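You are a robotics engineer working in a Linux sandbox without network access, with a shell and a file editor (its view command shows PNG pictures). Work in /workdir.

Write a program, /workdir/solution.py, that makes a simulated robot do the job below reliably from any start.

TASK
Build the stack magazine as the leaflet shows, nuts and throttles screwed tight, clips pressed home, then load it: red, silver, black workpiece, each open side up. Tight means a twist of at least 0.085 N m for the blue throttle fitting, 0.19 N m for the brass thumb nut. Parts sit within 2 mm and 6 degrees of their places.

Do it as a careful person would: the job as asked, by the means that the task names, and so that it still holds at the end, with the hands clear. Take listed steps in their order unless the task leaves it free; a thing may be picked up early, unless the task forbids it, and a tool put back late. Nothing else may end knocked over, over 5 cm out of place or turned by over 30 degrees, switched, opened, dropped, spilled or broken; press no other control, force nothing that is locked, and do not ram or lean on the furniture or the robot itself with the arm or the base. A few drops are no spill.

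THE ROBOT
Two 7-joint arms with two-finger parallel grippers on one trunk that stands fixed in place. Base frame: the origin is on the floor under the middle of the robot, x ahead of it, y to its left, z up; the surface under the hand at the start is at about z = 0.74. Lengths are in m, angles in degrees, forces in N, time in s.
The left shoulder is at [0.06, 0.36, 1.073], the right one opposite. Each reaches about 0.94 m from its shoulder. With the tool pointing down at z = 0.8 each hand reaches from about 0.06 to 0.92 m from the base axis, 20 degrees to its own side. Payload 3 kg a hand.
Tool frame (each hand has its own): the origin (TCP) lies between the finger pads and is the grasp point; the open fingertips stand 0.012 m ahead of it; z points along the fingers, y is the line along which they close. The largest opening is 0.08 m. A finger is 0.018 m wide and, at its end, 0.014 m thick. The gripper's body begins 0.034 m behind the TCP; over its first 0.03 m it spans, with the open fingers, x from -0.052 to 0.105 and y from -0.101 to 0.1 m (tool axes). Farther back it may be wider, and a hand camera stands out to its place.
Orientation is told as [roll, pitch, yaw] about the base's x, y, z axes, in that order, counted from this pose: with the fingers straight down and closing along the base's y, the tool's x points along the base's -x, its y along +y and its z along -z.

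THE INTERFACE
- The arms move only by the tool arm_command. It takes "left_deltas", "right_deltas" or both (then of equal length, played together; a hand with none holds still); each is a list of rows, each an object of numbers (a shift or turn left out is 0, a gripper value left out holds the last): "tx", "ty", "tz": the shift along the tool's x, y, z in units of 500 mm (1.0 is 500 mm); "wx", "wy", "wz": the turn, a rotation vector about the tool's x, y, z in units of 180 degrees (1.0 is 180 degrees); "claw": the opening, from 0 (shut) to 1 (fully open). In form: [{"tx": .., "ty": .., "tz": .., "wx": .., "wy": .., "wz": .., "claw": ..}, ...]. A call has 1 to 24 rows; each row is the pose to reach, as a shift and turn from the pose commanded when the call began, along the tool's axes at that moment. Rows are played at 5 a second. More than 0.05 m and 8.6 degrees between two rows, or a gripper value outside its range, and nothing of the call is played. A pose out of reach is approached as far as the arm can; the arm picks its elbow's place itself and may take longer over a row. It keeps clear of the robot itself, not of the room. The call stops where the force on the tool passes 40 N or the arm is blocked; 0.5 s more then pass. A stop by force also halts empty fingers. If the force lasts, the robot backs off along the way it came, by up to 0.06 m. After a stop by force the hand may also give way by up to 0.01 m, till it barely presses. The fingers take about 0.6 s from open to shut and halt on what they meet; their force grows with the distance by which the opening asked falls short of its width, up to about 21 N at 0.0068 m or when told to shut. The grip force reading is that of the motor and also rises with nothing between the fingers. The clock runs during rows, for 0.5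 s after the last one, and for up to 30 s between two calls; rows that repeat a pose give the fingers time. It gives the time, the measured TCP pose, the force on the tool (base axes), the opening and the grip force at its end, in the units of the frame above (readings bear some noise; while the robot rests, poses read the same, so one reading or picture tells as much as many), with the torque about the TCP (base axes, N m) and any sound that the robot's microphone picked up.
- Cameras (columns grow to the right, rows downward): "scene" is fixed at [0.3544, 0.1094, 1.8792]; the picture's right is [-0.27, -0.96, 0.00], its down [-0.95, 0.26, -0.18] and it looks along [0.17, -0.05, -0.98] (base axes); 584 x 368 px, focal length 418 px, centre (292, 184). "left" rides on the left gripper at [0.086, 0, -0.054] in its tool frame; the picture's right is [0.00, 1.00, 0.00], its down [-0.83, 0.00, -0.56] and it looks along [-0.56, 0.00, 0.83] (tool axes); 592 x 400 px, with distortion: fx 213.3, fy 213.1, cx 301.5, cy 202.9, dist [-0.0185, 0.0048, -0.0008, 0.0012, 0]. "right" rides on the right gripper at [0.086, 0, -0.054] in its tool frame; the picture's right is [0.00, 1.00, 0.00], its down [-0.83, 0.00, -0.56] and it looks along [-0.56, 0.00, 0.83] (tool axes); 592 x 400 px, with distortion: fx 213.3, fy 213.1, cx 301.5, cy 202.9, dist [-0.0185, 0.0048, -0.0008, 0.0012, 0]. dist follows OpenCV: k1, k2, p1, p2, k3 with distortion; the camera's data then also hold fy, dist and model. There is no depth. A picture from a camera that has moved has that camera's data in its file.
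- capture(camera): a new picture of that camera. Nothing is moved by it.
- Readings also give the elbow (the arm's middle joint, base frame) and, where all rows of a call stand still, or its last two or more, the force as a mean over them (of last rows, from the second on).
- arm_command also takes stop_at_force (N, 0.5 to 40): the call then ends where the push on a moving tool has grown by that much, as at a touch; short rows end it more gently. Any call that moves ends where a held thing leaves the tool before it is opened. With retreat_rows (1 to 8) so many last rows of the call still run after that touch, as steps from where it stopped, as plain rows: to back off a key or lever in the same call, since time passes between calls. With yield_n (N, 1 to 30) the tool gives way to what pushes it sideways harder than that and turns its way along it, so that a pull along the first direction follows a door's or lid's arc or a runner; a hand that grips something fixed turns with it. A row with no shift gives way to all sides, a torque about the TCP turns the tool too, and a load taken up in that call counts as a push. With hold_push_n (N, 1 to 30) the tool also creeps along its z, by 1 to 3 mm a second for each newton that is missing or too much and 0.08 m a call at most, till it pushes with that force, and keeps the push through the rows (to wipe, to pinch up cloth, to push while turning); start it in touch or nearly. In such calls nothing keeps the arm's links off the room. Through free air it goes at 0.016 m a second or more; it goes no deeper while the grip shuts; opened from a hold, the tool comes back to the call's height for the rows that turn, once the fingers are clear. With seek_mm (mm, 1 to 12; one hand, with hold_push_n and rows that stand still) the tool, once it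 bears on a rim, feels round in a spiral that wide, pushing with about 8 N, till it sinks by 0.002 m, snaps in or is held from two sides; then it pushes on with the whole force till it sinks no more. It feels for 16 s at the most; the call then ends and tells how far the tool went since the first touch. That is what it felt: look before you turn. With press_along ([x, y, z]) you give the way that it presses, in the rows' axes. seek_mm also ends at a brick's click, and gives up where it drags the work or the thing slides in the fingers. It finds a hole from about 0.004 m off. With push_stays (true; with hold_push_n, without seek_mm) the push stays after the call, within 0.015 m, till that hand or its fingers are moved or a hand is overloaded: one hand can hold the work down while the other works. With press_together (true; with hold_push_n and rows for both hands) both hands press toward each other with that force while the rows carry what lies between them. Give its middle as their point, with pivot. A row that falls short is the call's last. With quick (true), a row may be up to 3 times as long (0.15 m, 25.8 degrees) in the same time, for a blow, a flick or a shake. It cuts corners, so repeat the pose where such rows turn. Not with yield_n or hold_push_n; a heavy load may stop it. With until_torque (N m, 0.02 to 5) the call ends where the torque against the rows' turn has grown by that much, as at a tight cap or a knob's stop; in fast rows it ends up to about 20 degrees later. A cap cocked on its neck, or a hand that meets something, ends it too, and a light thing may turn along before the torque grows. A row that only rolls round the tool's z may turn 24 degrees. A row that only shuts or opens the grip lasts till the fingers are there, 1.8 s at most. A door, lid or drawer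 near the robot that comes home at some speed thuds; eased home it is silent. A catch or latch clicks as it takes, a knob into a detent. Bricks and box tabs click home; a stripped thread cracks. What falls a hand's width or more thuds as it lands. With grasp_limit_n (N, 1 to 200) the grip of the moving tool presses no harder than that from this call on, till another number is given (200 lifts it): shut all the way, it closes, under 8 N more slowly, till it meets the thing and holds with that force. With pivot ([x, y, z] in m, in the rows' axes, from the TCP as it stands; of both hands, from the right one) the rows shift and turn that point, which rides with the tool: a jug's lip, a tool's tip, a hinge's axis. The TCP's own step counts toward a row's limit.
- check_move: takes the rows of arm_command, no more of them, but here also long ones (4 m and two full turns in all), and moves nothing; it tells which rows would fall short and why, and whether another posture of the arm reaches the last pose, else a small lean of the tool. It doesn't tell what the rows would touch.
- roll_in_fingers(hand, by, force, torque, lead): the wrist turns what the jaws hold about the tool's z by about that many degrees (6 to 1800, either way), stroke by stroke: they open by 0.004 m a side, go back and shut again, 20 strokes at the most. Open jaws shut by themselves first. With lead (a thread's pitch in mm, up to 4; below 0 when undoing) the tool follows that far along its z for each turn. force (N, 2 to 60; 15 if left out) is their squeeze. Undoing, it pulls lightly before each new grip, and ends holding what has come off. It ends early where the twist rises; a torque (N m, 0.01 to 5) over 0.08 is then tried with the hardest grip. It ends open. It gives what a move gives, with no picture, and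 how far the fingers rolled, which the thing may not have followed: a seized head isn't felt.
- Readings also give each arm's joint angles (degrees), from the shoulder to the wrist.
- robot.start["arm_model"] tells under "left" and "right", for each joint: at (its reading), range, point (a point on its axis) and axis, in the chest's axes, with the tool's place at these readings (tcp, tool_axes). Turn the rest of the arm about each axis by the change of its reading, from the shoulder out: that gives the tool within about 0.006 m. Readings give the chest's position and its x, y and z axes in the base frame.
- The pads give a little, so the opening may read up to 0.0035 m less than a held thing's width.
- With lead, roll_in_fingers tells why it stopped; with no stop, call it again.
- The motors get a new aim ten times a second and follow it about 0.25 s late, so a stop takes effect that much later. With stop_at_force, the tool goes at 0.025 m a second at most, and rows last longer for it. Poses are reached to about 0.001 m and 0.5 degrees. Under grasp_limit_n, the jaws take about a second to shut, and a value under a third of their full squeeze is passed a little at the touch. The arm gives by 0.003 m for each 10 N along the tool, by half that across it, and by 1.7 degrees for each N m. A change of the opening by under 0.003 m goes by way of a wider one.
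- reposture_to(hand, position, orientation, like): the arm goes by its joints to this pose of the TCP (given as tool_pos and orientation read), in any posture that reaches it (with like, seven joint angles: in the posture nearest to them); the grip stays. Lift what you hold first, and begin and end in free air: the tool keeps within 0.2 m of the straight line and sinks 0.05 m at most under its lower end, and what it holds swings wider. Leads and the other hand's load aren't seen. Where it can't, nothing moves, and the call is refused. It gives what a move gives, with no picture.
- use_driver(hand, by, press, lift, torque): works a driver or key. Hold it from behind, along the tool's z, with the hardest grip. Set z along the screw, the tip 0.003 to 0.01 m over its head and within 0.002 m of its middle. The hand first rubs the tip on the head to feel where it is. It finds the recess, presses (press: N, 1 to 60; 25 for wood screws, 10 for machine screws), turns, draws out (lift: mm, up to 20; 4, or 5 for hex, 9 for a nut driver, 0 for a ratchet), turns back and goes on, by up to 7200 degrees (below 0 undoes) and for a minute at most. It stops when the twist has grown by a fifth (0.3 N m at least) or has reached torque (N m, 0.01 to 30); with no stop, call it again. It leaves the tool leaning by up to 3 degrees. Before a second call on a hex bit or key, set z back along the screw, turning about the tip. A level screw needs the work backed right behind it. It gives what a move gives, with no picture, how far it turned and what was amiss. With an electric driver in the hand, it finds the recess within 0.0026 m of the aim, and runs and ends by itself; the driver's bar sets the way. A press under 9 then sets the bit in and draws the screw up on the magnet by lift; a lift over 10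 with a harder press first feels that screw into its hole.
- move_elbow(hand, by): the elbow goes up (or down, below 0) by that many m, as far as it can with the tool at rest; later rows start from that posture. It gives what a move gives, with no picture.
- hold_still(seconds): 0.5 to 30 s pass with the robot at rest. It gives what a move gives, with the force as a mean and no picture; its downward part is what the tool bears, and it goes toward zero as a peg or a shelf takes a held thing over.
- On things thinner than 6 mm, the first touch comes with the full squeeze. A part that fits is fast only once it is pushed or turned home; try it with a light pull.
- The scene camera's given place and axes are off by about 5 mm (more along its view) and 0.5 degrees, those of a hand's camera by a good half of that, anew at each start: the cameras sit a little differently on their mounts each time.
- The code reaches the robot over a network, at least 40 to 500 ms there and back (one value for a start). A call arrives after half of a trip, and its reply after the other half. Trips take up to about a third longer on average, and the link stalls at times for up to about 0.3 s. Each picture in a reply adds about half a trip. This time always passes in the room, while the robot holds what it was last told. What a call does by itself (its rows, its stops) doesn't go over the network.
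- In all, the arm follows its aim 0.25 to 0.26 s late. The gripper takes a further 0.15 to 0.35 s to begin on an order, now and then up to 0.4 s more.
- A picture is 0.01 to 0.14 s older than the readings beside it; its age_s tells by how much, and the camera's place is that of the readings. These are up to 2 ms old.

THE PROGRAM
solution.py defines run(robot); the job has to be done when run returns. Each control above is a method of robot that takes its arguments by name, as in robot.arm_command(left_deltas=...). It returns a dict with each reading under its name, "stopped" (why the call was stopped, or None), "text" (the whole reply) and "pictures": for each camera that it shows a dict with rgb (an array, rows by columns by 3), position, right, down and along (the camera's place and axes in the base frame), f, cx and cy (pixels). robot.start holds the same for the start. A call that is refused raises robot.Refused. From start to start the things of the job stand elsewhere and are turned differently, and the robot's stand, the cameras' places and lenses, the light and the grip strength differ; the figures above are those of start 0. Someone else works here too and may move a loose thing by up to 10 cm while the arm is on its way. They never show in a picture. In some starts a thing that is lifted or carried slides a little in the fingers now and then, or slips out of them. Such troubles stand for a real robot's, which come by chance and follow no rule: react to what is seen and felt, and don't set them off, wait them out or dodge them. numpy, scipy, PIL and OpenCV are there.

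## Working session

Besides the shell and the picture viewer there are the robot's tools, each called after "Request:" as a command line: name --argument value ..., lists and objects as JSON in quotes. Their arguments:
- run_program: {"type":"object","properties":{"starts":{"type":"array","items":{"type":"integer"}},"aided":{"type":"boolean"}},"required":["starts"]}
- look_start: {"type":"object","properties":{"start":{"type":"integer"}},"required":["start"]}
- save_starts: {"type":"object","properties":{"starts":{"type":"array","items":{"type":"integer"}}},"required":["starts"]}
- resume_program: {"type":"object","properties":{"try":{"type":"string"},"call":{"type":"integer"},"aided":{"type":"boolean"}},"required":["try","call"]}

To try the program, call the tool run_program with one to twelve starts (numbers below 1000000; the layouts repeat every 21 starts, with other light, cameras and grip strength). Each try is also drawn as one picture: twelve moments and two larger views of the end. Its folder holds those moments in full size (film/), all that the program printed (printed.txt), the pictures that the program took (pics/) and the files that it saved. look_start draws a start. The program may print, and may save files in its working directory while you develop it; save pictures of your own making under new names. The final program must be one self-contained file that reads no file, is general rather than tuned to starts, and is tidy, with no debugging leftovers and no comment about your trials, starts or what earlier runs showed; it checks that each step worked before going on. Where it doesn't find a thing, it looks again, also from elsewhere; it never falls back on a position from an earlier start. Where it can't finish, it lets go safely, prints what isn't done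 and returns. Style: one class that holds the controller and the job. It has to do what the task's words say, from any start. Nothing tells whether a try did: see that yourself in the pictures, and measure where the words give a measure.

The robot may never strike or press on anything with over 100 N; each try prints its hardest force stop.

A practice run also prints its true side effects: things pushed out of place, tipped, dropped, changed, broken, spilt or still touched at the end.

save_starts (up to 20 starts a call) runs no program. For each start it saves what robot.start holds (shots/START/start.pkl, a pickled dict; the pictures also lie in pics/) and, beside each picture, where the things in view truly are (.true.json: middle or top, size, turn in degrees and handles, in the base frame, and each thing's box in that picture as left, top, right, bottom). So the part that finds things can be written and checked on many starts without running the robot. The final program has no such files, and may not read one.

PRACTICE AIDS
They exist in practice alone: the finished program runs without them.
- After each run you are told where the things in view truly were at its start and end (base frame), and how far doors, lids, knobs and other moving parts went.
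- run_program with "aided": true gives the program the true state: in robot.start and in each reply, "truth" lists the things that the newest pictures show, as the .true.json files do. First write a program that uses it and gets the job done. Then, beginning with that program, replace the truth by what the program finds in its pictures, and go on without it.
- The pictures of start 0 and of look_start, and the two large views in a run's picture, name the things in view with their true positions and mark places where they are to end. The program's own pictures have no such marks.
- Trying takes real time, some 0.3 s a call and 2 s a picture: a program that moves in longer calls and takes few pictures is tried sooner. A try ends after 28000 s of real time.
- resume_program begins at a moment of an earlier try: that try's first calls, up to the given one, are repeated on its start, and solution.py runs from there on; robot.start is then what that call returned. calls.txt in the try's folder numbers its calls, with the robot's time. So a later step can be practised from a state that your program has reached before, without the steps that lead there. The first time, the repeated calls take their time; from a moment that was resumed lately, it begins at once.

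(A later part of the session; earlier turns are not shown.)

```bash
cd /workdir/dev; cat src/c_plan.py
```

```text
# ---------------------------------------------------------------- room to move

CELL = 0.002
CORNER = np.array([0.0, -1.0])
SPOTS = grid(np.arange(700) * CELL + CORNER[0], np.arange(1000) * CELL + CORNER[1])
MARGINS = (0.002, 0.006, 0.014)
CARD_SLOPE, CARD_HEIGHT = np.tan(np.radians(60)), 0.26


def disc(radius):
    return cv2.getStructuringElement(cv2.MORPH_ELLIPSE, (2 * int(round(radius)) + 1,) * 2)


def cells(points):
    index = np.rint((points[..., :2] - CORNER) / CELL).astype(int)
    return np.clip(index[..., 1], 0, SPOTS.shape[0] - 1), np.clip(index[..., 0], 0, SPOTS.shape[1] - 1)


def with_parts(heights, parts):
    """A copy of a map of heights over the table with these parts added."""
    heights = heights.copy()
    for part in parts:
        low, high = (cells(corner) for corner in bounds(part.shape, part.frame))
        patch = slice(low[0], high[0] + 1), slice(low[1], high[1] + 1)
        heights[patch] = np.maximum(heights[patch], top_view(part.shape, part.frame, SPOTS[patch])[1] - TABLE)
    return heights


def map_furniture(views, parts, plate):
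    """Heights of all that is on the table but is no part, and where the table is bare or holds only parts."""
    spots, green = SPOTS[::2, ::2], COLOURS.index("table")
    bare = cv2.morphologyEx(np.uint8(colour_map(views, at_height(spots, TABLE))[..., green] > 0.2), cv2.MORPH_OPEN, disc(1))
    _, index, stats, _ = cv2.connectedComponentsWithStats(bare)
    main = np.uint8(index == 1 + stats[1:, cv2.CC_STAT_AREA].argmax())
    top = cv2.fillConvexPoly(np.zeros_like(main), cv2.convexHull(cv2.findNonZero(main)), 1)
    near_parts = cv2.dilate(np.uint8(with_parts(np.zeros(SPOTS.shape[:2]), parts)[::2, ::2] > 0), disc(7))
    taken = (cv2.erode(top, disc(3)) > 0) & (bare == 0) & (near_parts == 0)
    heights, rising = np.zeros(taken.shape, np.float32), taken.copy()
    for level in np.arange(0.012, CARD_HEIGHT, 0.012):
        heights[rising] = level
        if rising.any():
            column = at_height(spots[rising], TABLE + level)
            column = np.resize(column, (len(column) // 1000 + 1, 1000, 3))
            rising[rising] = colour_map(views, column)[..., green].ravel()[:np.sum(rising)] < 0.1
    _, index, stats, middles = cv2.connectedComponentsWithStats(np.uint8(taken))
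    large = [i for i in range(1, len(stats)) if stats[i, cv2.CC_STAT_AREA] * (2 * CELL) ** 2 > 0.03]
    if large:
        card = index == min(large, key=lambda i: abs(middles[i, 1] * 2 * CELL + CORNER[1] - plate.frame[1, 3]))
        foot = np.array([spots[row, card[row].argmax()] for row in np.flatnonzero(card.any(1))])
        foot = foot[foot[:, 0] <= np.percentile(foot[:, 0], 60)]
        slant, start = np.polyfit(foot[:, 1], foot[:, 0], 1)
        behind = spots[..., 0] - slant * spots[..., 1] - start + 0.007
        card = cv2.fillConvexPoly(np.zeros_like(main), cv2.convexHull(cv2.findNonZero(np.uint8(card))), 1) > 0
        heights[card] = np.clip(behind * CARD_SLOPE, 0.004, CARD_HEIGHT)[card]
    free = cv2.erode(top, disc(3)) & np.uint8(heights == 0)
    return [cv2.resize(m, SPOTS.shape[1::-1], interpolation=cv2.INTER_NEAREST) for m in (heights, free)]


def padded(heights):
    """The heights in the base frame, grown all round by each of the margins."""
    heights = np.float32(heights)
    return [TABLE + np.maximum(cv2.dilate(np.where(heights > 0, heights + np.float32(m), 0), disc(m / CELL)), 0.001)
            for m in MARGINS]


def skin(shape, step):
    """Points on the faces of the boxes round a shape's solids."""
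    points = []
    for s in shape:
        ticks = [np.linspace(a, b, int((b - a) / step) + 2) for a, b in zip(s.low, s.high)]
        block = np.stack(np.meshgrid(*ticks), -1).reshape(-1, 3)
        points.append(block[np.any((block == s.low) | (block == s.high), 1)])
    return np.concatenate(points)


BODY = np.r_[skin([box(-18, 18, -101, 101, -34, -34), box(-52, -28, -17, 17, -44, -44), box(70, 89, -13, 13, -43, -43)], 0.009),
             skin([box(-24, 24, -102, 102, -100, -50), box(-52, 106, -17, 17, -100, -62), box(-50, 50, -85, 85, -150, -100),
                   box(-55, 55, -55, 55, -270, -150)], 0.024)]


def finger_points(gap):
    return skin([box(-half, half, side * (gap * 500 + inner), side * (gap * 500 + outer), z0, z1) for side in (-1, 1)
                 for inner, outer, half, z0, z1 in ((0, 14, 9, -12, 12), (2, 21, 10, -34, -12))], 0.007)


@cache
def hand_points(gap):
    return np.r_[finger_points(gap), BODY]


def headroom(points, heights):
    """How high the lowest of these points is over a map of heights."""
    return (points[..., 2] - heights[cells(points)]).min(-1)


def laid_on(shape, frame, heights):
    """The frame, lowered and tilted until the shape rests on these heights over the table."""
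    points = apply(frame, skin(shape, 0.004))
    middle = points.mean(0)
    levers = np.c_[np.ones(len(points)), (points - middle)[:, :2]]
    lack = TABLE + heights[cells(points)] - points[:, 2]
    rise, along_x, along_y = linprog([1, 0, 0], -levers, -lack, bounds=[(None, None), (-0.5, 0.5), (-0.5, 0.5)]).x
    if lack.max() - rise < 0.002:
        return raised(frame, lack.max())
    return twist(np.r_[middle + UP * rise, along_y, -along_x, 0]) @ shift(*-middle) @ frame


def side_of(hand):
    return 1 if hand == "left" else -1


def other_hand(hand):
    return HANDS[hand == "left"]


def nearer_hand(point):
    return HANDS[int(point[1] < 0)]


def shoulder(hand):
    return np.array([0.06, 0.36 * side_of(hand), 1.073])


def stretch(hand, tool):
    """The distance from the shoulder to the wrist; the arm is straight at 0.719 m."""
    offset = tool[:3, 3] - 0.207 * tool[:3, 2] - shoulder(hand)
    along = offset @ tool[:3, 2]
    return np.hypot(along, norm(offset - along * tool[:3, 2]) - 0.088)


def lean_of(tool):
    """The rotation vector that takes straight down to where the fingers point."""
    axis = np.cross(-UP, tool[:3, 2])
    return axis / (norm(axis) + 1e-12) * np.arctan2(norm(axis), -tool[2, 2])


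def middle_yaw(hand, point):
    """The yaw at which the last joint is in the middle of its range when the tool is at this point."""
    offset = point - shoulder(hand)
    return np.degrees(np.arctan2(offset[1], offset[0])) - 45 * side_of(hand)


def wrist_turn(hand, tool):
    """How far the last joint is from the middle of its range, which is 164 degrees either way."""
    return wrap(heading(inv(twist(np.r_[0, 0, 0, lean_of(tool)])) @ tool @ DOWN) - middle_yaw(hand, tool[:3, 3]))


def tool_at(point, lean, yaw):
    return twist(np.r_[point, lean]) @ turn("z", yaw) @ DOWN


def raised(frame, height):
    return shift(z=height) @ frame


def pose_cost(hand, tool, points, maps):
    """What speaks against this pose of the hand: inf if it is out of reach or would touch something."""
    reach = stretch(hand, tool)
    if not 0.3 < reach < 0.714 or tool[1, 3] * side_of(hand) < -0.25:
        return np.inf
    wrist, placed = abs(wrist_turn(hand, tool)), apply(tool, points)
    spots = cells(placed)
    tight = [np.any(placed[:, 2] < heights[spots]) for heights in maps]
    if tight[0] or wrist > 154:
        return np.inf
    return (3 * tight[1] + tight[2] + (max(reach - 0.66, 0) / 0.03) ** 2 + (max(reach - 0.704, 0) / 0.004) ** 2
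            + (max(wrist - 90, 0) / 45) ** 3 + wrist / 400 + (np.degrees(norm(lean_of(tool))) / 15) ** 1.5)


def detours(ends):
    """The corners of several ways between two states of the hand: straight, bowed to a side, or drawn back."""
    along = (ends[1] - ends[0])[:2]
    across = np.array([-along[1], along[0]]) / (norm(along) + 1e-9)
    for bow, back in [(bow, 0) for bow in (0, 0.05, -0.05, 0.1, -0.1)] + [(0, back) for back in (0.06, 0.12, 0.2)]:
        corners = ends[0] + np.outer((0, 0, 1, 1) if back else (0, 0.3, 0.7, 1), ends[1] - ends[0])
        lowest, highest = np.minimum(ends[:, :2].min(0), (0.6, -0.25)), np.maximum(ends[:, :2].max(0), (0.7, 0.25))
        highest[0] = max(highest[0] - back, lowest[0])
        corners[1:3, :2] = np.clip(corners[1:3, :2] + bow * across, lowest, highest)
        yield corners


def route(hand, start, goal, points, heights, stride):
    """Poses from start to goal, on the shortest and lowest way that lets these points (tool frame) pass over the heights."""
    ends = np.array([np.r_[end[:3, 3], lean_of(end), middle_yaw(hand, end[:3, 3]) + wrist_turn(hand, end)]
                     for end in (start, goal)])
    scale, ways = np.array([1, 1, 0, 0.2, 0.2, 0.2, 0.002]), []
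    for corners in detours(ends):
        trail = np.concatenate([np.linspace(a, b, 2 + int(norm((b - a) * scale) / 0.01)) for a, b in zip(corners, corners[1:])])
        tools = [tool_at(s[:3], s[3:6], s[6]) for s in trail]
        floor = np.array([tool[2, 3] + 0.004 - headroom(apply(tool, points), heights) for tool in tools])
        floor[[0, -1]] = np.maximum(floor[[0, -1]], ends[:, 2])
        along = np.r_[0, np.cumsum(norm(np.diff(trail, axis=0) * scale, axis=1))]
        trail[:, 2] = np.max(floor - 0.03 / stride * np.maximum(np.abs(along - along[:, None]) - 0.015, 0), 1)
        trail = np.array([ends[0], *trail, ends[1]])
        effort = norm(np.diff(trail[:, :3], axis=0) * [1, 1, 2], axis=1) @ (trail[1:, 2] - TABLE)
        ways.append((effort + 5 * max(max(stretch(hand, tool) for tool in tools) - 0.71, 0), trail))
    trail = min(ways, key=lambda way: way[0])[1]
    pace = np.array([stride, stride, 0.8 * stride, 0.1, 0.1, 0.1, 7.0])
    clock = np.r_[0, np.cumsum(norm(np.diff(trail, axis=0) / pace, axis=1) + 1e-6)]
    ticks = np.unique(np.r_[0.5, clock[1], np.arange(1.5, clock[-1] - 1.2), clock[-2], clock[-1] - np.array([1.2, 0.5, 0.15])].round(2))
    states = np.stack([np.interp(ticks[ticks > 0], clock, column) for column in trail.T], 1)
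    return [tool_at(s[:3], s[3:6], s[6]) for s in states] + [goal]


# ---------------------------------------------------------------- the parts and the leaflet

def kind(period, count, grips, entry=0.0, clips=False, thread=0.0, torque=0.0, turn_at=0.0, relay=8):
    """Symmetry in degrees (0: round), how many there are, the grips, and how the part goes into its place.

    A grip is (x, height of the fingertips, yaw of the jaws, width, cost) in the part's frame, in mm and degrees.
    The part goes `entry` mm deep into its place, the last `thread` mm of that by being screwed, with the TCP
    `turn_at` mm over its seat.
    `relay` is the cost of setting it down on the way, which is high for parts that topple easily.
    """
    return Record(period=period, count=count, grips=grips, entry=entry * MM, clips=clips, thread=thread * MM,
                  torque=torque, turn_at=turn_at * MM, relay=relay)


def new_part(name, frame, carrier=None):
    return Record(name=name, shape=SHAPES[name], frame=frame, carrier=carrier, lost=False, confirmed=False, misses=[])


def both_ways(x, tip, yaw, width, cost):
    return [(x, tip, yaw, width, cost), (x, tip, yaw + 180, width, cost)]


LOOSE_GRIP = 10
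KINDS = {
    "plate": kind(360, 1, []),
    "holder": kind(360, 1, []),
    "bridge": kind(180, 1, [(0, 9.5, yaw, 58, 0) for yaw in range(0, 180, 15)], 20),
    "rail": kind(180, 2, [(x, tip, 0, 16, x ** 2 / 300 + cost) for x in (0, 25, -25, 45, -45, 66, -66)
                          for tip, cost in ((11, 0), (18, LOOSE_GRIP))], 47),
    "cylinder": kind(360, 1, both_ways(3, 3, 0, 18, 0) + [spec for x, tip in product((-44, 44), (6, 15.5))
                                                           for spec in both_ways(x, tip, 0, 22, LOOSE_GRIP + tip / 2)], 10, clips=True),
    "pusher": kind(360, 1, both_ways(-17, 7, 0, 41, 0) + both_ways(11.2, 14.5, 90, 73.7, 7)
                   + both_ways(30, 7, 0, 41, LOOSE_GRIP) + both_ways(0, 15.5, 0, 41, 2 * LOOSE_GRIP), 27),
    "tube": kind(0, 1, [(0, 45, 0, 49.6, 0)], 11.5),
    "red workpiece": kind(0, 1, [(0, 14, 0, 39.6, 0)], 11),
    "stop": kind(180, 1, [(0, 8, 90, 18, 1), (0, 8, 0, 55.5, 0)], 7.5),
    "silver workpiece": kind(0, 1, [(0, 14, 0, 39.6, 0)], 11),
    "black workpiece": kind(0, 1, [(0, 14, 0, 39.6, 0)], 11),
    "nut": kind(0, 2, [(0, 14.5, 0, 24.2, 0)], 11.5, thread=5.9, torque=0.22, turn_at=26.7),
    "throttle": kind(0, 2, [(0, 16, 0, 16, 0)], 6.3, thread=2.3, torque=0.115, turn_at=23.5, relay=30),
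    "sensor": kind(360, 1, both_ways(0, 8, 0, 25.2, 0) + both_ways(-1.6, 8, 90, 18.7, LOOSE_GRIP), 6.5, clips=True),
    "pin": kind(0, 1, [(0, 19.5, 0, 13.6, 0)], 17.2, relay=40),
    "reed": kind(180, 2, [(0, 9, 0, 23.2, 0)], 12.3, clips=True),
}
REVERSIBLE = ("rail", "tube")
LEAD = 0.8
PITCHES = (0, 10, -10, 20, -20, 30, -30, 40, 50)
QUARTER_TURNS = ((0, -34), (0, -26), (0, -15), (180, 56), (180, 65))
SLANTS = [(roll, skew) for roll in (0, 10, -10, 19, -19, 27, -27) for skew in (0, 15, -15, 30, -30)]


def upright(frame):
    return frame[2, 2] > 0.71


def slack_of(frame):
    return STANDING if frame[2, 2] > 0.9999 else PROPPED


def turned_about(shape, frame):
    """The frame after half a turn about the upright through the shape's middle."""
    middle = shift(*apply(frame, np.mean(bounds(shape), 0)))
    return middle @ turn("z", 180) @ inv(middle) @ frame


@cache
def spins(name):
    """The turns about its own axis that leave a part as it is."""
    return [turn("z", yaw) for yaw in range(0, 360, KINDS[name].period or 15)]


@cache
def rests(name):
    """The ways in which a part can stand or lie at the origin, upright first."""
    turns = [turn("y", 90), turn("x", 90), turn("y", -90), turn("x", -90)][:{0: 1, 180: 2, 360: 4}[KINDS[name].period]]
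    turns += [turn("x", 180)] * (name not in REVERSIBLE)
    return [np.eye(4)] + [resting(SHAPES[name], rotation) for rotation in turns if KINDS[name].grips]


def rest_of(name, frame):
    """Which of its rests is the nearest to how a part lies at this frame."""
    return int(np.argmax([max(rest[2, :3] @ (frame @ spin)[2, :3] for spin in spins(name)) for rest in rests(name)]))


def resting(shape, rotation):
    low, high = bounds(shape, rotation)
    return shift(*-(low + high)[:2] / 2, -low[2]) @ rotation


def size(name, rest):
    """A part's length, width and height in mm."""
    low, high = bounds(SHAPES[name], rest)
    return (high - low) / MM


def grip(rest, spec, pitch, roll=0, skew=0):
    """A way to hold a part that rests so. Jaws that come rolled or skewed turn it square to themselves as they shut."""
    x, tip, yaw, width, cost = spec
    gap = width / np.cos(np.radians(skew)) + 45 * np.tan(np.radians(abs(skew))) + abs(roll) / 4 + 11
    gap = round(min(gap, 80)) * MM
    slanted = turn("z", skew) @ shift(y=-roll / 8 * MM) @ turn("x", roll) @ turn("y", pitch) @ DOWN
    lowest = apply(slanted, hand_points(gap)[:-len(BODY)])[:, 2].min()
    centre = shift(x * MM, 0, (2 if roll else tip) * MM - lowest) @ turn("z", yaw)
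    tips = apply(centre @ slanted, np.array([[0, -width / 2, 12], [0, width / 2, 12]]) * MM)[:, 2].max() / MM
    cost += (LOOSE_GRIP + abs(roll) / 3 + abs(skew) / 4) * bool(roll or skew)
    return Record(approach=inv(rest) @ centre @ slanted, pose=inv(rest) @ centre @ turn("y", pitch) @ DOWN,
                  width=width * MM, gap=gap, cost=cost, tips=tips)


def toppled_specs(name, rest):
    """Where the jaws can take a part that lies in this rest: across it either way, and off its middle if it is long."""
    length, width, height = size(name, rest)
    tip = max(min(height / 2 - 5, 40), height - 25, 1.5)
    places = {spec[0] + rest[0, 3] / MM for spec in KINDS[name].grips} if length > 90 else {0}
    specs = [spec for x in places for spec in both_ways(x, tip, 0, width, LOOSE_GRIP + x ** 2 / 300)]
    return [spec for spec in specs + both_ways(0, tip, 90, length, LOOSE_GRIP + 3) if spec[3] < 72]


@cache
def grips(name, index, slanted=False):
    """The square or the slanted grips on a part that is in its rest of this index."""
    rest = rests(name)[index]
    specs = toppled_specs(name, rest) if index else KINDS[name].grips
    if slanted:
        specs = {(spec[0], spec[2]): spec for spec in reversed(specs) if spec[3] < 42}.values()
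    found = [grip(rest, spec, pitch, *slant) for spec, pitch, slant in product(specs, PITCHES, SLANTS[1:] if slanted else SLANTS[:1])]
    return [way for way in found if not slanted or way.tips < size(name, rest)[2] - 3.5]


@cache
def quarter_turn(name, index):
    """How a toppled part is let go after a quarter turn toward upright, and the grips that can give it that turn."""
    for axis in (2, 0, 1):
        rising = rests(name)[index][:3, axis]
        rest = resting(SHAPES[name], turn("z", 180 - np.degrees(np.arctan2(rising[1], rising[0]))) @ rests(name)[index])
        length, width, height = size(name, rest)
        if abs(rising[2]) < 0.5 and width < 70:
            break
    on_end = not KINDS[name].period and abs(rest[2, 2]) > 0.5
    x = 0 if length > 90 else -4 if on_end else max(1.5, length / 4 - 6) - length / 2
    turning = [grip(rest, (x, max(height / 2 - 10, 1.5), yaw, width, 0), pitch) for yaw, pitch in QUARTER_TURNS]
    turning = [way for way in turning if spares_body(SHAPES[name], way)]
    turned = resting(SHAPES[name], pose(rotation=np.rint((turn("y", 90) @ rest)[:3, :3])))
    lowest = max((apply(turned @ way.pose, hand_points(way.gap))[:, 2].min() for way in turning[:1]), default=1)
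    return raised(turned, max(0.0025 - lowest, 0)), turning


def spares_body(shape, way):
    """Whether a part that is held in this way keeps clear of the hand's body."""
    low, high = bounds(shape)
    points = apply(way.pose, BODY)
    return not np.any(np.all((points > low - 0.002) & (points < high + 0.002), 1))


def holds(name, frame, ways, maps, taking=True):
    """Those of the ways (hand, grip) that work on a part at this frame, each at its best turn, the cheapest first."""
    found, turns = [], spins(name)
    for hand, grip in ways:
        tools = [frame @ spin @ (grip.approach if taking else grip.pose) for spin in turns]
        costs = [pose_cost(hand, tool, hand_points(grip.gap), maps) for tool in tools]
        best = np.argmin(costs)
        if costs[best] < np.inf:
            found.append(Record(cost=costs[best] + grip.cost, hand=hand, grip=grip, spin=turns[best]))
    return sorted(found, key=lambda hold: hold.cost)


def swings_free(part, hold, maps):
    """Whether the part meets nothing as slanted jaws turn it square."""
    swing, points = untwist(hold.grip.approach @ inv(hold.grip.pose)), skin(part.shape, 0.008)
    swept = np.concatenate([apply(part.frame @ hold.spin @ twist(swing * share), points) for share in (0.5, 1)])
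    return maps[0][cells(swept)].max() < part.frame[2, 3] + 0.003


def best_of_each_hand(found):
    return [hold for hand in HANDS for hold in [h for h in found if h.hand == hand][:3]]


def cheapest(plans):
    return min(filter(None, plans), key=lambda plan: plan.cost, default=None)


def direct_plan(part, picks, places):
    """The cheapest way to take a part up in a grip that will also do at its place."""
    return cheapest(Record(cost=pick.cost + place.cost, part=part, hold=pick, spot=None)
                    for pick, place in product(picks, places) if pick.hand == place.hand and pick.grip is place.grip)


def step(name, x, y, z, base=None, fall=0.0):
    """A step of the leaflet: which part goes where on the plate (mm), on which other part, and how far it falls."""
    return Record(name=name, seat=shift(x * MM, y * MM, z * MM), base=base, fall=fall * MM)


def assembly(steps):
    return SHAPES["plate"] + [s for done in steps for s in moved(SHAPES[done.name], done.seat)]


LEAFLET = [
    step("rail", 80, -29.5, 14), step("rail", 80, 29.5, 14),
    step("stop", 165, 0, 14), step("pusher", 10, 0, 14),
    step("cylinder", -110, 0, 20.4),
    step("throttle", -154, 0, 36.1, "cylinder"), step("throttle", -66, 0, 36.1, "cylinder"),
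    step("pin", -28, 0, 17.6, "cylinder"),
    step("sensor", 165, 0, 38.3, "stop"), step("reed", -130, 0, 28.1, "cylinder"), step("reed", -90, 0, 28.1, "cylinder"),
    step("bridge", 80, 0, 41),
    step("nut", 42, -29.5, 49), step("nut", 118, 29.5, 49),
    step("tube", 80, 0, 49.8, "bridge"),
    step("red workpiece", 80, 0, 14, "tube", 95), step("silver workpiece", 80, 0, 39, "tube", 70),
    step("black workpiece", 80, 0, 64, "tube", 45),
]
STUD = (0.042, -0.0295, 0)
WORK_AREA = (0.24, 1.02, -0.6, 0.64)
STANDING = (8, 8, 0, 0, 0, 12)
PROPPED = (8, 8, 6, 12, 12, 12)
SLIDES = [np.eye(4), shift(z=0.004), shift(z=0.009), shift(0.005), shift(-0.005), turn("y", 8), turn("y", -8)]
NUDGES = [np.eye(4), shift(0.007), shift(-0.007), shift(y=0.007), shift(y=-0.007), turn("z", 3), turn("z", -3)]
LEVELS = (0, 0.014, 0.028, 0.044)
LIKELY, SURE = 1.1, 1.6
CRAMPED, AWKWARD = 8, 45
ATTEMPTS = 6
```

```bash
cd /workdir/dev; sed -n 1,370p src/d_job.py
```

```text
class Assembler:
    """Drives both arms through the leaflet's steps and keeps track of where every loose part is."""

    def __init__(self, robot):
        self.robot = robot
        self.readings = dict(robot.start)
        self.mounts = {hand: MOUNT.copy() for hand in HANDS}
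        self.tones = {}
        self.parts, self.done = [], []
        self.furniture = np.zeros(SPOTS.shape[:2], np.float32)
        self.plate = self.free = self.load = None
        self.clips_home = 0

    # ------------------------------------------------------------ arms

    def call(self, control, **arguments):
        """Works one of the robot's controls; counts the clips that snap in or pop out, and notices a lost load."""
        reply = getattr(self.robot, control)(**arguments)
        self.readings.update(reply)
        sounds = str(reply.get("heard", ""))
        self.clips_home += sounds.count("snap") - sounds.count("pop")
        if self.load and self.gap(self.load.hand) < self.load.width - 0.006:
            part, self.load = self.load, None
            part.frame, part.lost = self.tool(part.hand) @ part.held, True
            raise RuntimeError(f"the {part.name} slipped out of the fingers")
        return reply

    def tool(self, hand):
        rotation = Rotation.from_euler("xyz", self.readings[f"{hand}_orientation"], degrees=True).as_matrix()
        return pose(self.readings[f"{hand}_tool_pos"], rotation) @ DOWN

    def gap(self, hand):
        return self.readings[f"{hand}_finger_gap"]

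    def play(self, paths, gap=None, **options):
        """Sends each hand along its poses, counted from where it is measured to be; False if the call was stopped."""
        origins = {hand: self.tool(hand) for hand in paths}
        for first in range(0, len(next(iter(paths.values()))), 24):
            rows = {}
            for hand, path in paths.items():
                goals = path[first:first + 24]
                steps = [untwist(inv(origins[hand]) @ goal) / np.repeat([0.5, np.pi], 3) for goal in goals]
                rows[f"{hand}_deltas"] = [dict(zip(("tx", "ty", "tz", "wx", "wy", "wz"), map(float, s))) for s in steps]
                if gap is not None:
                    rows[f"{hand}_deltas"][0]["claw"] = float(np.clip(gap / 0.08, 0, 1))
                origins[hand] = goals[-1]
            stopped = self.call("arm_command", **rows, **options)["stopped"]
            if stopped or any(norm((self.tool(hand) - origins[hand])[:3, 3]) > 0.015 for hand in paths):
                return False
        return True

    def line(self, hand, goal, stride):
        start = self.tool(hand)
        way, spin = (goal - start)[:3, 3], untwist(inv(start) @ goal)[3:]
        count = int(max(norm(way) / stride, np.degrees(norm(spin)) / 6)) + 1
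        return [shift(*way * k / count) @ start @ twist(np.r_[0, 0, 0, spin * k / count]) for k in range(1, count + 1)]

    def move(self, hand, goal, stride=0.015, **options):
        return self.play({hand: self.line(hand, goal, stride)}, **options)

    def lift(self, hand, height, stride=0.015, **options):
        return self.move(hand, raised(self.tool(hand), height), stride, **options)

    def set_gap(self, hand, gap):
        self.play({hand: [self.tool(hand)]}, gap)

    def heights(self, *without):
        return with_parts(self.furniture, [p for p in self.parts if not any(p is other for other in without)])

    def follow_route(self, hand, goal, gap=None):
        """An empty hand goes high over the table; one that carries a part goes lower and more slowly."""
        points, floor, stride = hand_points(round(max(self.gap(hand), gap or 0), 3)), 0.08, 0.04
        if self.load and self.load.hand == hand:
            points, floor, stride = np.r_[points, apply(self.load.held, skin(self.load.shape, 0.008))], 0.025, 0.025
        heights = np.maximum(padded(self.heights(self.load))[-1], TABLE + floor)
        return self.play({hand: route(hand, self.tool(hand), goal, points, heights, stride)}, gap)

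    def travel(self, hand, goal, gap=None):
        """Takes the hand to a pose, over and round whatever is in the way; an arm that is wound up is unwound first."""
        for attempt in range(3):
            if attempt or abs(self.readings[f"{hand}_joint angles"][2]) > 75:
                aloft = tool_at((0.62, 0.3 * side_of(hand), 1.05), (0, 0, 0), 0)
                self.lift(hand, 0.04)
                self.follow_route(hand, aloft)
                self.call("reposture_to", hand=hand, position=aloft[:3, 3].tolist(), orientation=[0, 0, 0],
                          like=[0, 10, 0, 115, 0, 55, 0])
            if self.follow_route(hand, goal, gap):
                return
        raise RuntimeError(f"the {hand} arm was held up on its way")

    def park(self, hand):
        rest = tool_at((0.58, 0.56 * side_of(hand), 1.05), (0, 0, 0), 0)
        if norm((self.tool(hand) - rest)[:3, 3]) > 0.03:
            self.travel(hand, rest)

    def approach(self, hand, goal):
        """Clears the other arm away and takes this one's open hand to the goal."""
        self.park(other_hand(hand))
        self.travel(hand, goal, None if self.load else 0.08)

    # ------------------------------------------------------------ eyes

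    def look(self, hand):
        picture = self.robot.capture(camera=hand)["pictures"][hand]
        axes = np.array([picture["right"], picture["down"], picture["along"]]).T
        told = pose(picture["position"], Rotation.from_matrix(axes).as_matrix()) @ inv(MOUNT)
        apart = untwist(inv(told) @ self.tool(hand))
        image = cv2.GaussianBlur(np.float32(picture["rgb"]), (0, 0), 0.6)
        view = Record(hand=hand, tool=told @ twist(apart / 2 * (norm(apart[:3]) < 0.0015)), mount=self.mounts[hand],
                      gap=self.gap(hand), image=image, level=float(np.median(image)), fx=picture["f"],
                      fy=picture.get("fy", picture["f"]), cx=picture["cx"], cy=picture["cy"],
                      dist=picture.get("dist", np.zeros(5)))
        if hand in self.tones:
            label_colours(view, self.tones[hand])
        return view

    def look_from(self, hand, point, yaw):
        """A view with the fingers straight down at this point, or as near to it as the arm reaches."""
        goal = tool_at(point, (0, 0, 0), yaw)
        while stretch(hand, goal) > 0.69:
            goal = shift(-0.01) @ goal
        self.approach(hand, goal)
        return self.look(hand)

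    def look_down(self, hand, point):
        """A view with the camera itself at this point and the fingers straight down."""
        tools = [shift(*point) @ turn("z", yaw) @ DOWN @ shift(*-MOUNT[:3, 3]) for yaw in range(0, 360, 15)]
        maps = padded(self.heights())
        self.approach(hand, min(tools, key=lambda tool: (pose_cost(hand, tool, hand_points(0.08), maps), stretch(hand, tool))))
        return self.look(hand)

    def look_round(self, point):
        """Three views of the table round a point."""
        hand = self.load.hand if self.load else nearer_hand(point)
        x, y = max(point[0], 0.42), np.clip(point[1], -0.45, 0.45)
        return [self.look_from(hand, (x + ahead, y + aside, TABLE + 0.17), 0)
                for ahead, aside in ((-0.03, 0.09), (0.07, 0), (-0.03, -0.09))]

    def scan(self):
        """Views of the whole table, from both hands at once."""
        views = []
        for x, y in ((0.38, 0.42), (0.38, 0.17), (0.58, 0.17), (0.76, 0.17), (0.76, 0.41), (0.58, 0.42)):
            paths = {hand: self.line(hand, tool_at((x, y * side_of(hand), 1.045), (0, 0, 0), 0), 0.04) for hand in HANDS}
            rows = max(map(len, paths.values())) + 1
            self.play({hand: path + path[-1:] * (rows - len(path)) for hand, path in paths.items()})
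            views += [self.look(hand) for hand in HANDS]
        return views

    def others(self, part):
        return [p for p in self.parts if p is not part and not p.lost and distance(p.frame, part.frame) < 0.35]

    def search(self, part, views, area, stances, count=3, levels=(0,), hints=()):
        """Places that look like the part, the likeliest first: in the area, in these stances and at these levels."""
        others = [p for p in self.parts if p is not part and not p.lost]
        below = np.float32(with_parts(np.zeros_like(self.furniture), [p for p in others if p.carrier is not part]))
        below, nearby = cv2.erode(below, disc(1)), cv2.dilate(below, disc(6))
        cell, guesses = 0.002 if KINDS[part.name].grips else 0.004, [(0.5, hint) for hint in hints]
        for stance, level in product(stances, levels):
            guesses += match_shape(part.shape, raised(stance, level), views, area,
                                   KINDS[part.name].period if upright(stance) else 360, count - bool(level), cell,
                                   lambda spots: nearby[cells(spots)] > level - 0.01)
        if part.name in ("pusher", "sensor"):
            guesses += [(score, turned_about(part.shape, frame)) for score, frame in guesses]
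        taken = [p.frame for p in others if p.name == part.name]
        taken += [self.plate.frame @ step.seat for step in self.done if step.name == part.name]
        found = []
        for score, guess in guesses:
            frame = laid_on(part.shape, guess, below) if len(levels) > 1 else guess
            propped = len(levels) > 1 and (bounds(part.shape, frame)[0][2] > TABLE + 0.001 or np.abs(frame[2, :3]).max() < 0.9999)
            trial = rate(part, frame, nearest_views(views, frame), PROPPED if propped else slack_of(frame), others)
            points = apply(trial.frame, skin(part.shape, 0.01))
            sunk = TABLE + np.median(below[cells(points)]) - points[:, 2].min() > 0.006
            misses = sum(norm((trial.frame - place)[:3, 3]) < 0.008 for place in part.misses)
            trial.score = score - 0.15 * (int(propped) + (not upright(frame)) + 2 * sunk + misses)
            if all(norm((trial.frame - place)[:3, 3]) > 0.012 for place in taken):
                found.append(trial)
        return sorted(found, key=lambda trial: -trial.merit - trial.score)

    def survey(self):
        """Finds all parts and obstacles, and how each camera sits on its hand."""
        views = self.scan()
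        for hand in HANDS:
            self.tones[hand] = table_tone([view for view in views if view.hand == hand])
        for view in views:
            label_colours(view, self.tones[view.hand])
        self.parts = []
        self.plate = self.enlist("plate", views)
        if self.plate.lost:
            raise RuntimeError("the plate is not to be seen")
        self.furniture, self.free = map_furniture(views, self.parts, self.plate)
        x, y = self.plate.frame[:2, 3]
        for hand, (yaw, aside) in product(HANDS, ((75, 0.11), (0, 0.1), (-75, 0.15))):
            views.append(self.look_from(hand, (x - 0.01, y + aside * side_of(hand), 0.88), yaw * side_of(hand)))
        calibrate(self.mounts, self.parts, views, (10, 10, 8, 6, 4, 3, 2.5))
        holder = self.enlist("holder", views)
        self.parts += [new_part("reed", holder.frame @ shift(x, 0, 0.021), holder) for x in (-0.023, 0.023)]
        for name in KINDS:
            for _ in range(KINDS[name].count - sum(part.name == name for part in self.parts)):
                self.enlist(name, views)
        self.find_lost()
        seen = [part for part in self.parts if not part.lost]
        calibrate(self.mounts, [p for p in seen if p.name in ("plate", "rail", "bridge", "stop")], views, (3, 2.5, 2.5))
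        self.furniture, self.free = map_furniture(views, seen, self.plate)

    def enlist(self, name, views):
        """Adds a part of this kind to the known ones, as lost if the views don't show it clearly."""
        part = new_part(name, shift(*np.reshape(WORK_AREA, (2, 2)).mean(1), TABLE))
        found = self.search(part, views, WORK_AREA, [np.eye(4)], KINDS[name].count + 2)
        part.lost = not found or found[0].merit + found[0].score < LIKELY
        part.frame = found[0].frame if found else part.frame
        self.parts.append(part)
        return part

    def settle(self, part, frame):
        """Takes note of a part's place, and of that of the parts that it carries."""
        for rider in self.parts:
            if rider.carrier is part:
                rider.frame, rider.lost = frame @ inv(part.frame) @ rider.frame, False
        part.frame, part.lost = frame, False

    def locate(self, part):
        """Looks for a part that is not where it was: first round that place, then over the whole table."""
        views = self.look_round(part.frame[:3, 3])
        if part.carrier:
            carriers = self.search(part.carrier, views, around(part.carrier.frame, 0.15), [np.eye(4)])
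            if carriers and carriers[0].merit > LIKELY and distance(carriers[0].frame, part.carrier.frame) > 0.004:
                return self.settle(part.carrier, carriers[0].frame)
        stances, hints = [np.eye(4)], []
        if KINDS[part.name].grips:
            stances = rests(part.name)
            hints = [shift(x, y) @ part.frame for x, y in product((0, -0.009, 0.009), repeat=2) if self.lies_on_plate(part)]
        levels = LEVELS if KINDS[part.name].grips else (0,)
        found = self.search(part, views, around(part.frame, 0.2), stances, 3, levels, hints)
        if not found or found[0].merit + found[0].score < SURE:
            for hand in HANDS:
                self.park(hand)
            found += self.search(part, views + self.scan(), WORK_AREA, stances, 3, levels)
        best = max(found, key=lambda trial: trial.merit + trial.score, default=None)
        if best and best.merit + best.score > LIKELY:
            part.confirmed = distance(part.frame, best.frame) < 0.005
            part.carrier = part.carrier if part.confirmed else None
            self.settle(part, best.frame)

    def find_lost(self):
        for part in self.parts:
            if part.lost:
                self.locate(part)
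        if self.plate.lost:
            raise RuntimeError("the plate is not to be seen")

    def recognise(self, part, view):
        """Takes the part's exact place from a close view; False if the view doesn't show it there."""
        others, frame = self.others(part), part.frame
        kept = rate(part, frame, [view], slack_of(frame), others)
        nearby = self.search(part, [view], around(frame, 0.05), [shift(*-frame[:2, 3], -TABLE) @ frame], 1)
        best = max([kept] + [trial for trial in nearby if trial.merit > kept.merit + 0.1], key=lambda trial: trial.merit)
        if best.support < (0.4 if upright(frame) else 0.25) or best.colour < 0.3:
            part.lost = True
            part.misses.append(frame)
            return False
        if part.name == "sensor" and upright(best.frame) and arrow_skew(best, view) > 0:
            best.frame = best.frame @ turn("z", 180)
        if part.name.endswith("workpiece"):
            best.frame = open_end_found(best, view)
        self.settle(part, best.frame)
        return True

    def check_neighbours(self, part, view):
        """Marks the parts near this one as lost if the view shows that they are gone; True if all are in place."""
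        gone = [other for other in self.others(part) if distance(other.frame, part.frame) < 0.2
                and not other.confirmed and vanished(other, view, self.others(other))]
        for other in gone:
            other.lost = True
        return not gone

    def track_plate(self, view):
        """Takes the plate's place from a view, or looks for it if it has been moved; False in that case."""
        trial = rate(self.plate, self.plate.frame, [view], (4, 4, 0, 0, 0, 2), self.others(self.plate))
        if trial.support < 0.5 or distance(trial.frame, self.plate.frame) > 0.002:
            again = [rate(self.plate, trial.frame @ nudge, [view], (4, 4, 0, 0, 0, 2), self.others(self.plate)) for nudge in NUDGES]
            trial = max([trial] + again, key=lambda trial: trial.support)
        if trial.support < 0.3:
            self.plate.lost = True
            self.find_lost()
            return False
        self.settle(self.plate, trial.frame)
        return True

    # ------------------------------------------------------------ planning

    def target(self, step):
        """Where the step's part is to be let go, in the base frame."""
        return raised(self.plate.frame @ step.seat, step.fall)

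    def picks(self, part, maps):
        """The ways to take a part up as it lies; slanted jaws are a last resort."""
        index = rest_of(part.name, part.frame)
        found = holds(part.name, part.frame, product(HANDS, grips(part.name, index)), maps)
        if not found or found[0].cost > found[0].grip.cost + LOOSE_GRIP:
            slanted = holds(part.name, part.frame, product(HANDS, grips(part.name, index, True)), maps)
            found += [hold for hold in slanted if swings_free(part, hold, maps)]
        return sorted(found, key=lambda hold: hold.cost)

    def places(self, step, maps, ways=None):
        """The ways to hold the step's part at its place, by default those with a firm grip."""
        ways = [way for way in grips(step.name, 0) if way.cost < LOOSE_GRIP] if ways is None else ways
        return holds(step.name, self.target(step), product(HANDS, ways), maps)

    def free_spots(self, part, rest, heights, shun):
        """Frames on the bare table where the part could rest, each with a cost for being crowded or out of the way."""
        room = cv2.distanceTransform(np.uint8((heights == 0) & (self.free > 0)), cv2.DIST_L2, 3) * CELL
        footprint, found = skin(part.shape, 0.01), []
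        yaws = range(0, (KINDS[part.name].period or 1) if upright(rest) else 360, 30)
        for x, y in product(np.arange(0.34, 0.82, 0.02), np.arange(-0.4, 0.41, 0.02)):
            place = shift(x, y, TABLE)
            if room[cells(place[:3, 3])] < 0.02 or (shun and distance(place, shun.frame) < 0.18):
                continue
            way = distance(place, part.frame) + distance(place, self.plate.frame)
            far = max(max(norm(place[:2, 3] - shoulder(hand)[:2]) for hand in HANDS) - 0.74, 0)
            for spot in (place @ turn("z", yaw) @ rest for yaw in yaws):
                space = room[cells(apply(spot, footprint))].min()
                if space > 0.012:
                    found.append((spot, 0.04 / min(space, 0.03) + 3 * way + 10 * far))
        found.sort(key=lambda item: item[1])
        return found[:30] + found[30::max(len(found) // 120, 1)]

    def plan_relay(self, part, picks, rest, seconds=(), shun=None):
        """How to set the part down on the table as in `rest`, where one of the second holds can take it up again."""
        heights = self.heights(part)
        maps, plans = padded(heights), []
        for spot, crowding in self.free_spots(part, rest, heights, shun) if picks else ():
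            onward = min((second.cost + take.cost for second in seconds
                          for take in holds(part.name, spot, [(second.hand, second.grip)], maps)), default=np.inf)
            for pick in best_of_each_hand(picks) if onward < np.inf or not seconds else ():
                for put in holds(part.name, spot, [(pick.hand, pick.grip)], maps, taking=False):
                    cost = pick.cost + put.cost - put.grip.cost + crowding + (onward if seconds else 0)
                    plans.append(Record(cost=cost + KINDS[part.name].relay, part=part, hold=pick, spot=spot))
        return cheapest(plans)

    def plan_aside(self, part, shun):
        """How to move a part as it lies to a free spot, away from another one."""
        rest = rests(part.name)[rest_of(part.name, part.frame)]
        return self.plan_relay(part, self.picks(part, padded(self.heights(part))), rest, shun=shun)

    def plan_righting(self, part, step, maps):
        """How to give a toppled part a quarter turn, or to move it to where there is room for that."""
        index = rest_of(part.name, part.frame)
        turned, turning = quarter_turn(part.name, index)
        turns = holds(part.name, part.frame, product(HANDS, turning), maps)
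        places = self.places(step, maps, turning) if upright(turned) and not (KINDS[part.name].period or step.fall) else []
        seconds = [Record(hand=hand, grip=way, cost=20) for hand, way in product(HANDS, turning)]
        return (direct_plan(part, turns, places) or self.plan_relay(part, turns, turned)
                or self.plan_relay(part, self.picks(part, maps), rests(part.name)[index], seconds))

    def plan(self, part, step, *without):
        """How to take the part up: for its place in one go, or else for a free spot where it can be gripped anew."""
        maps = padded(self.heights(part, *without))
        if rest_of(part.name, part.frame):
            return self.plan_righting(part, step, maps)
        picks, places = self.picks(part, maps), self.places(step, maps)
        for place in places:
            place.cost *= 2
        direct = direct_plan(part, picks, places)
        if not places or (direct and direct.cost < picks[0].cost + places[0].cost + KINDS[part.name].relay + 2):
            return direct
        return cheapest([direct, self.plan_relay(part, picks, np.eye(4), best_of_each_hand(places))])

    def plan_clearing(self, part, step):
```

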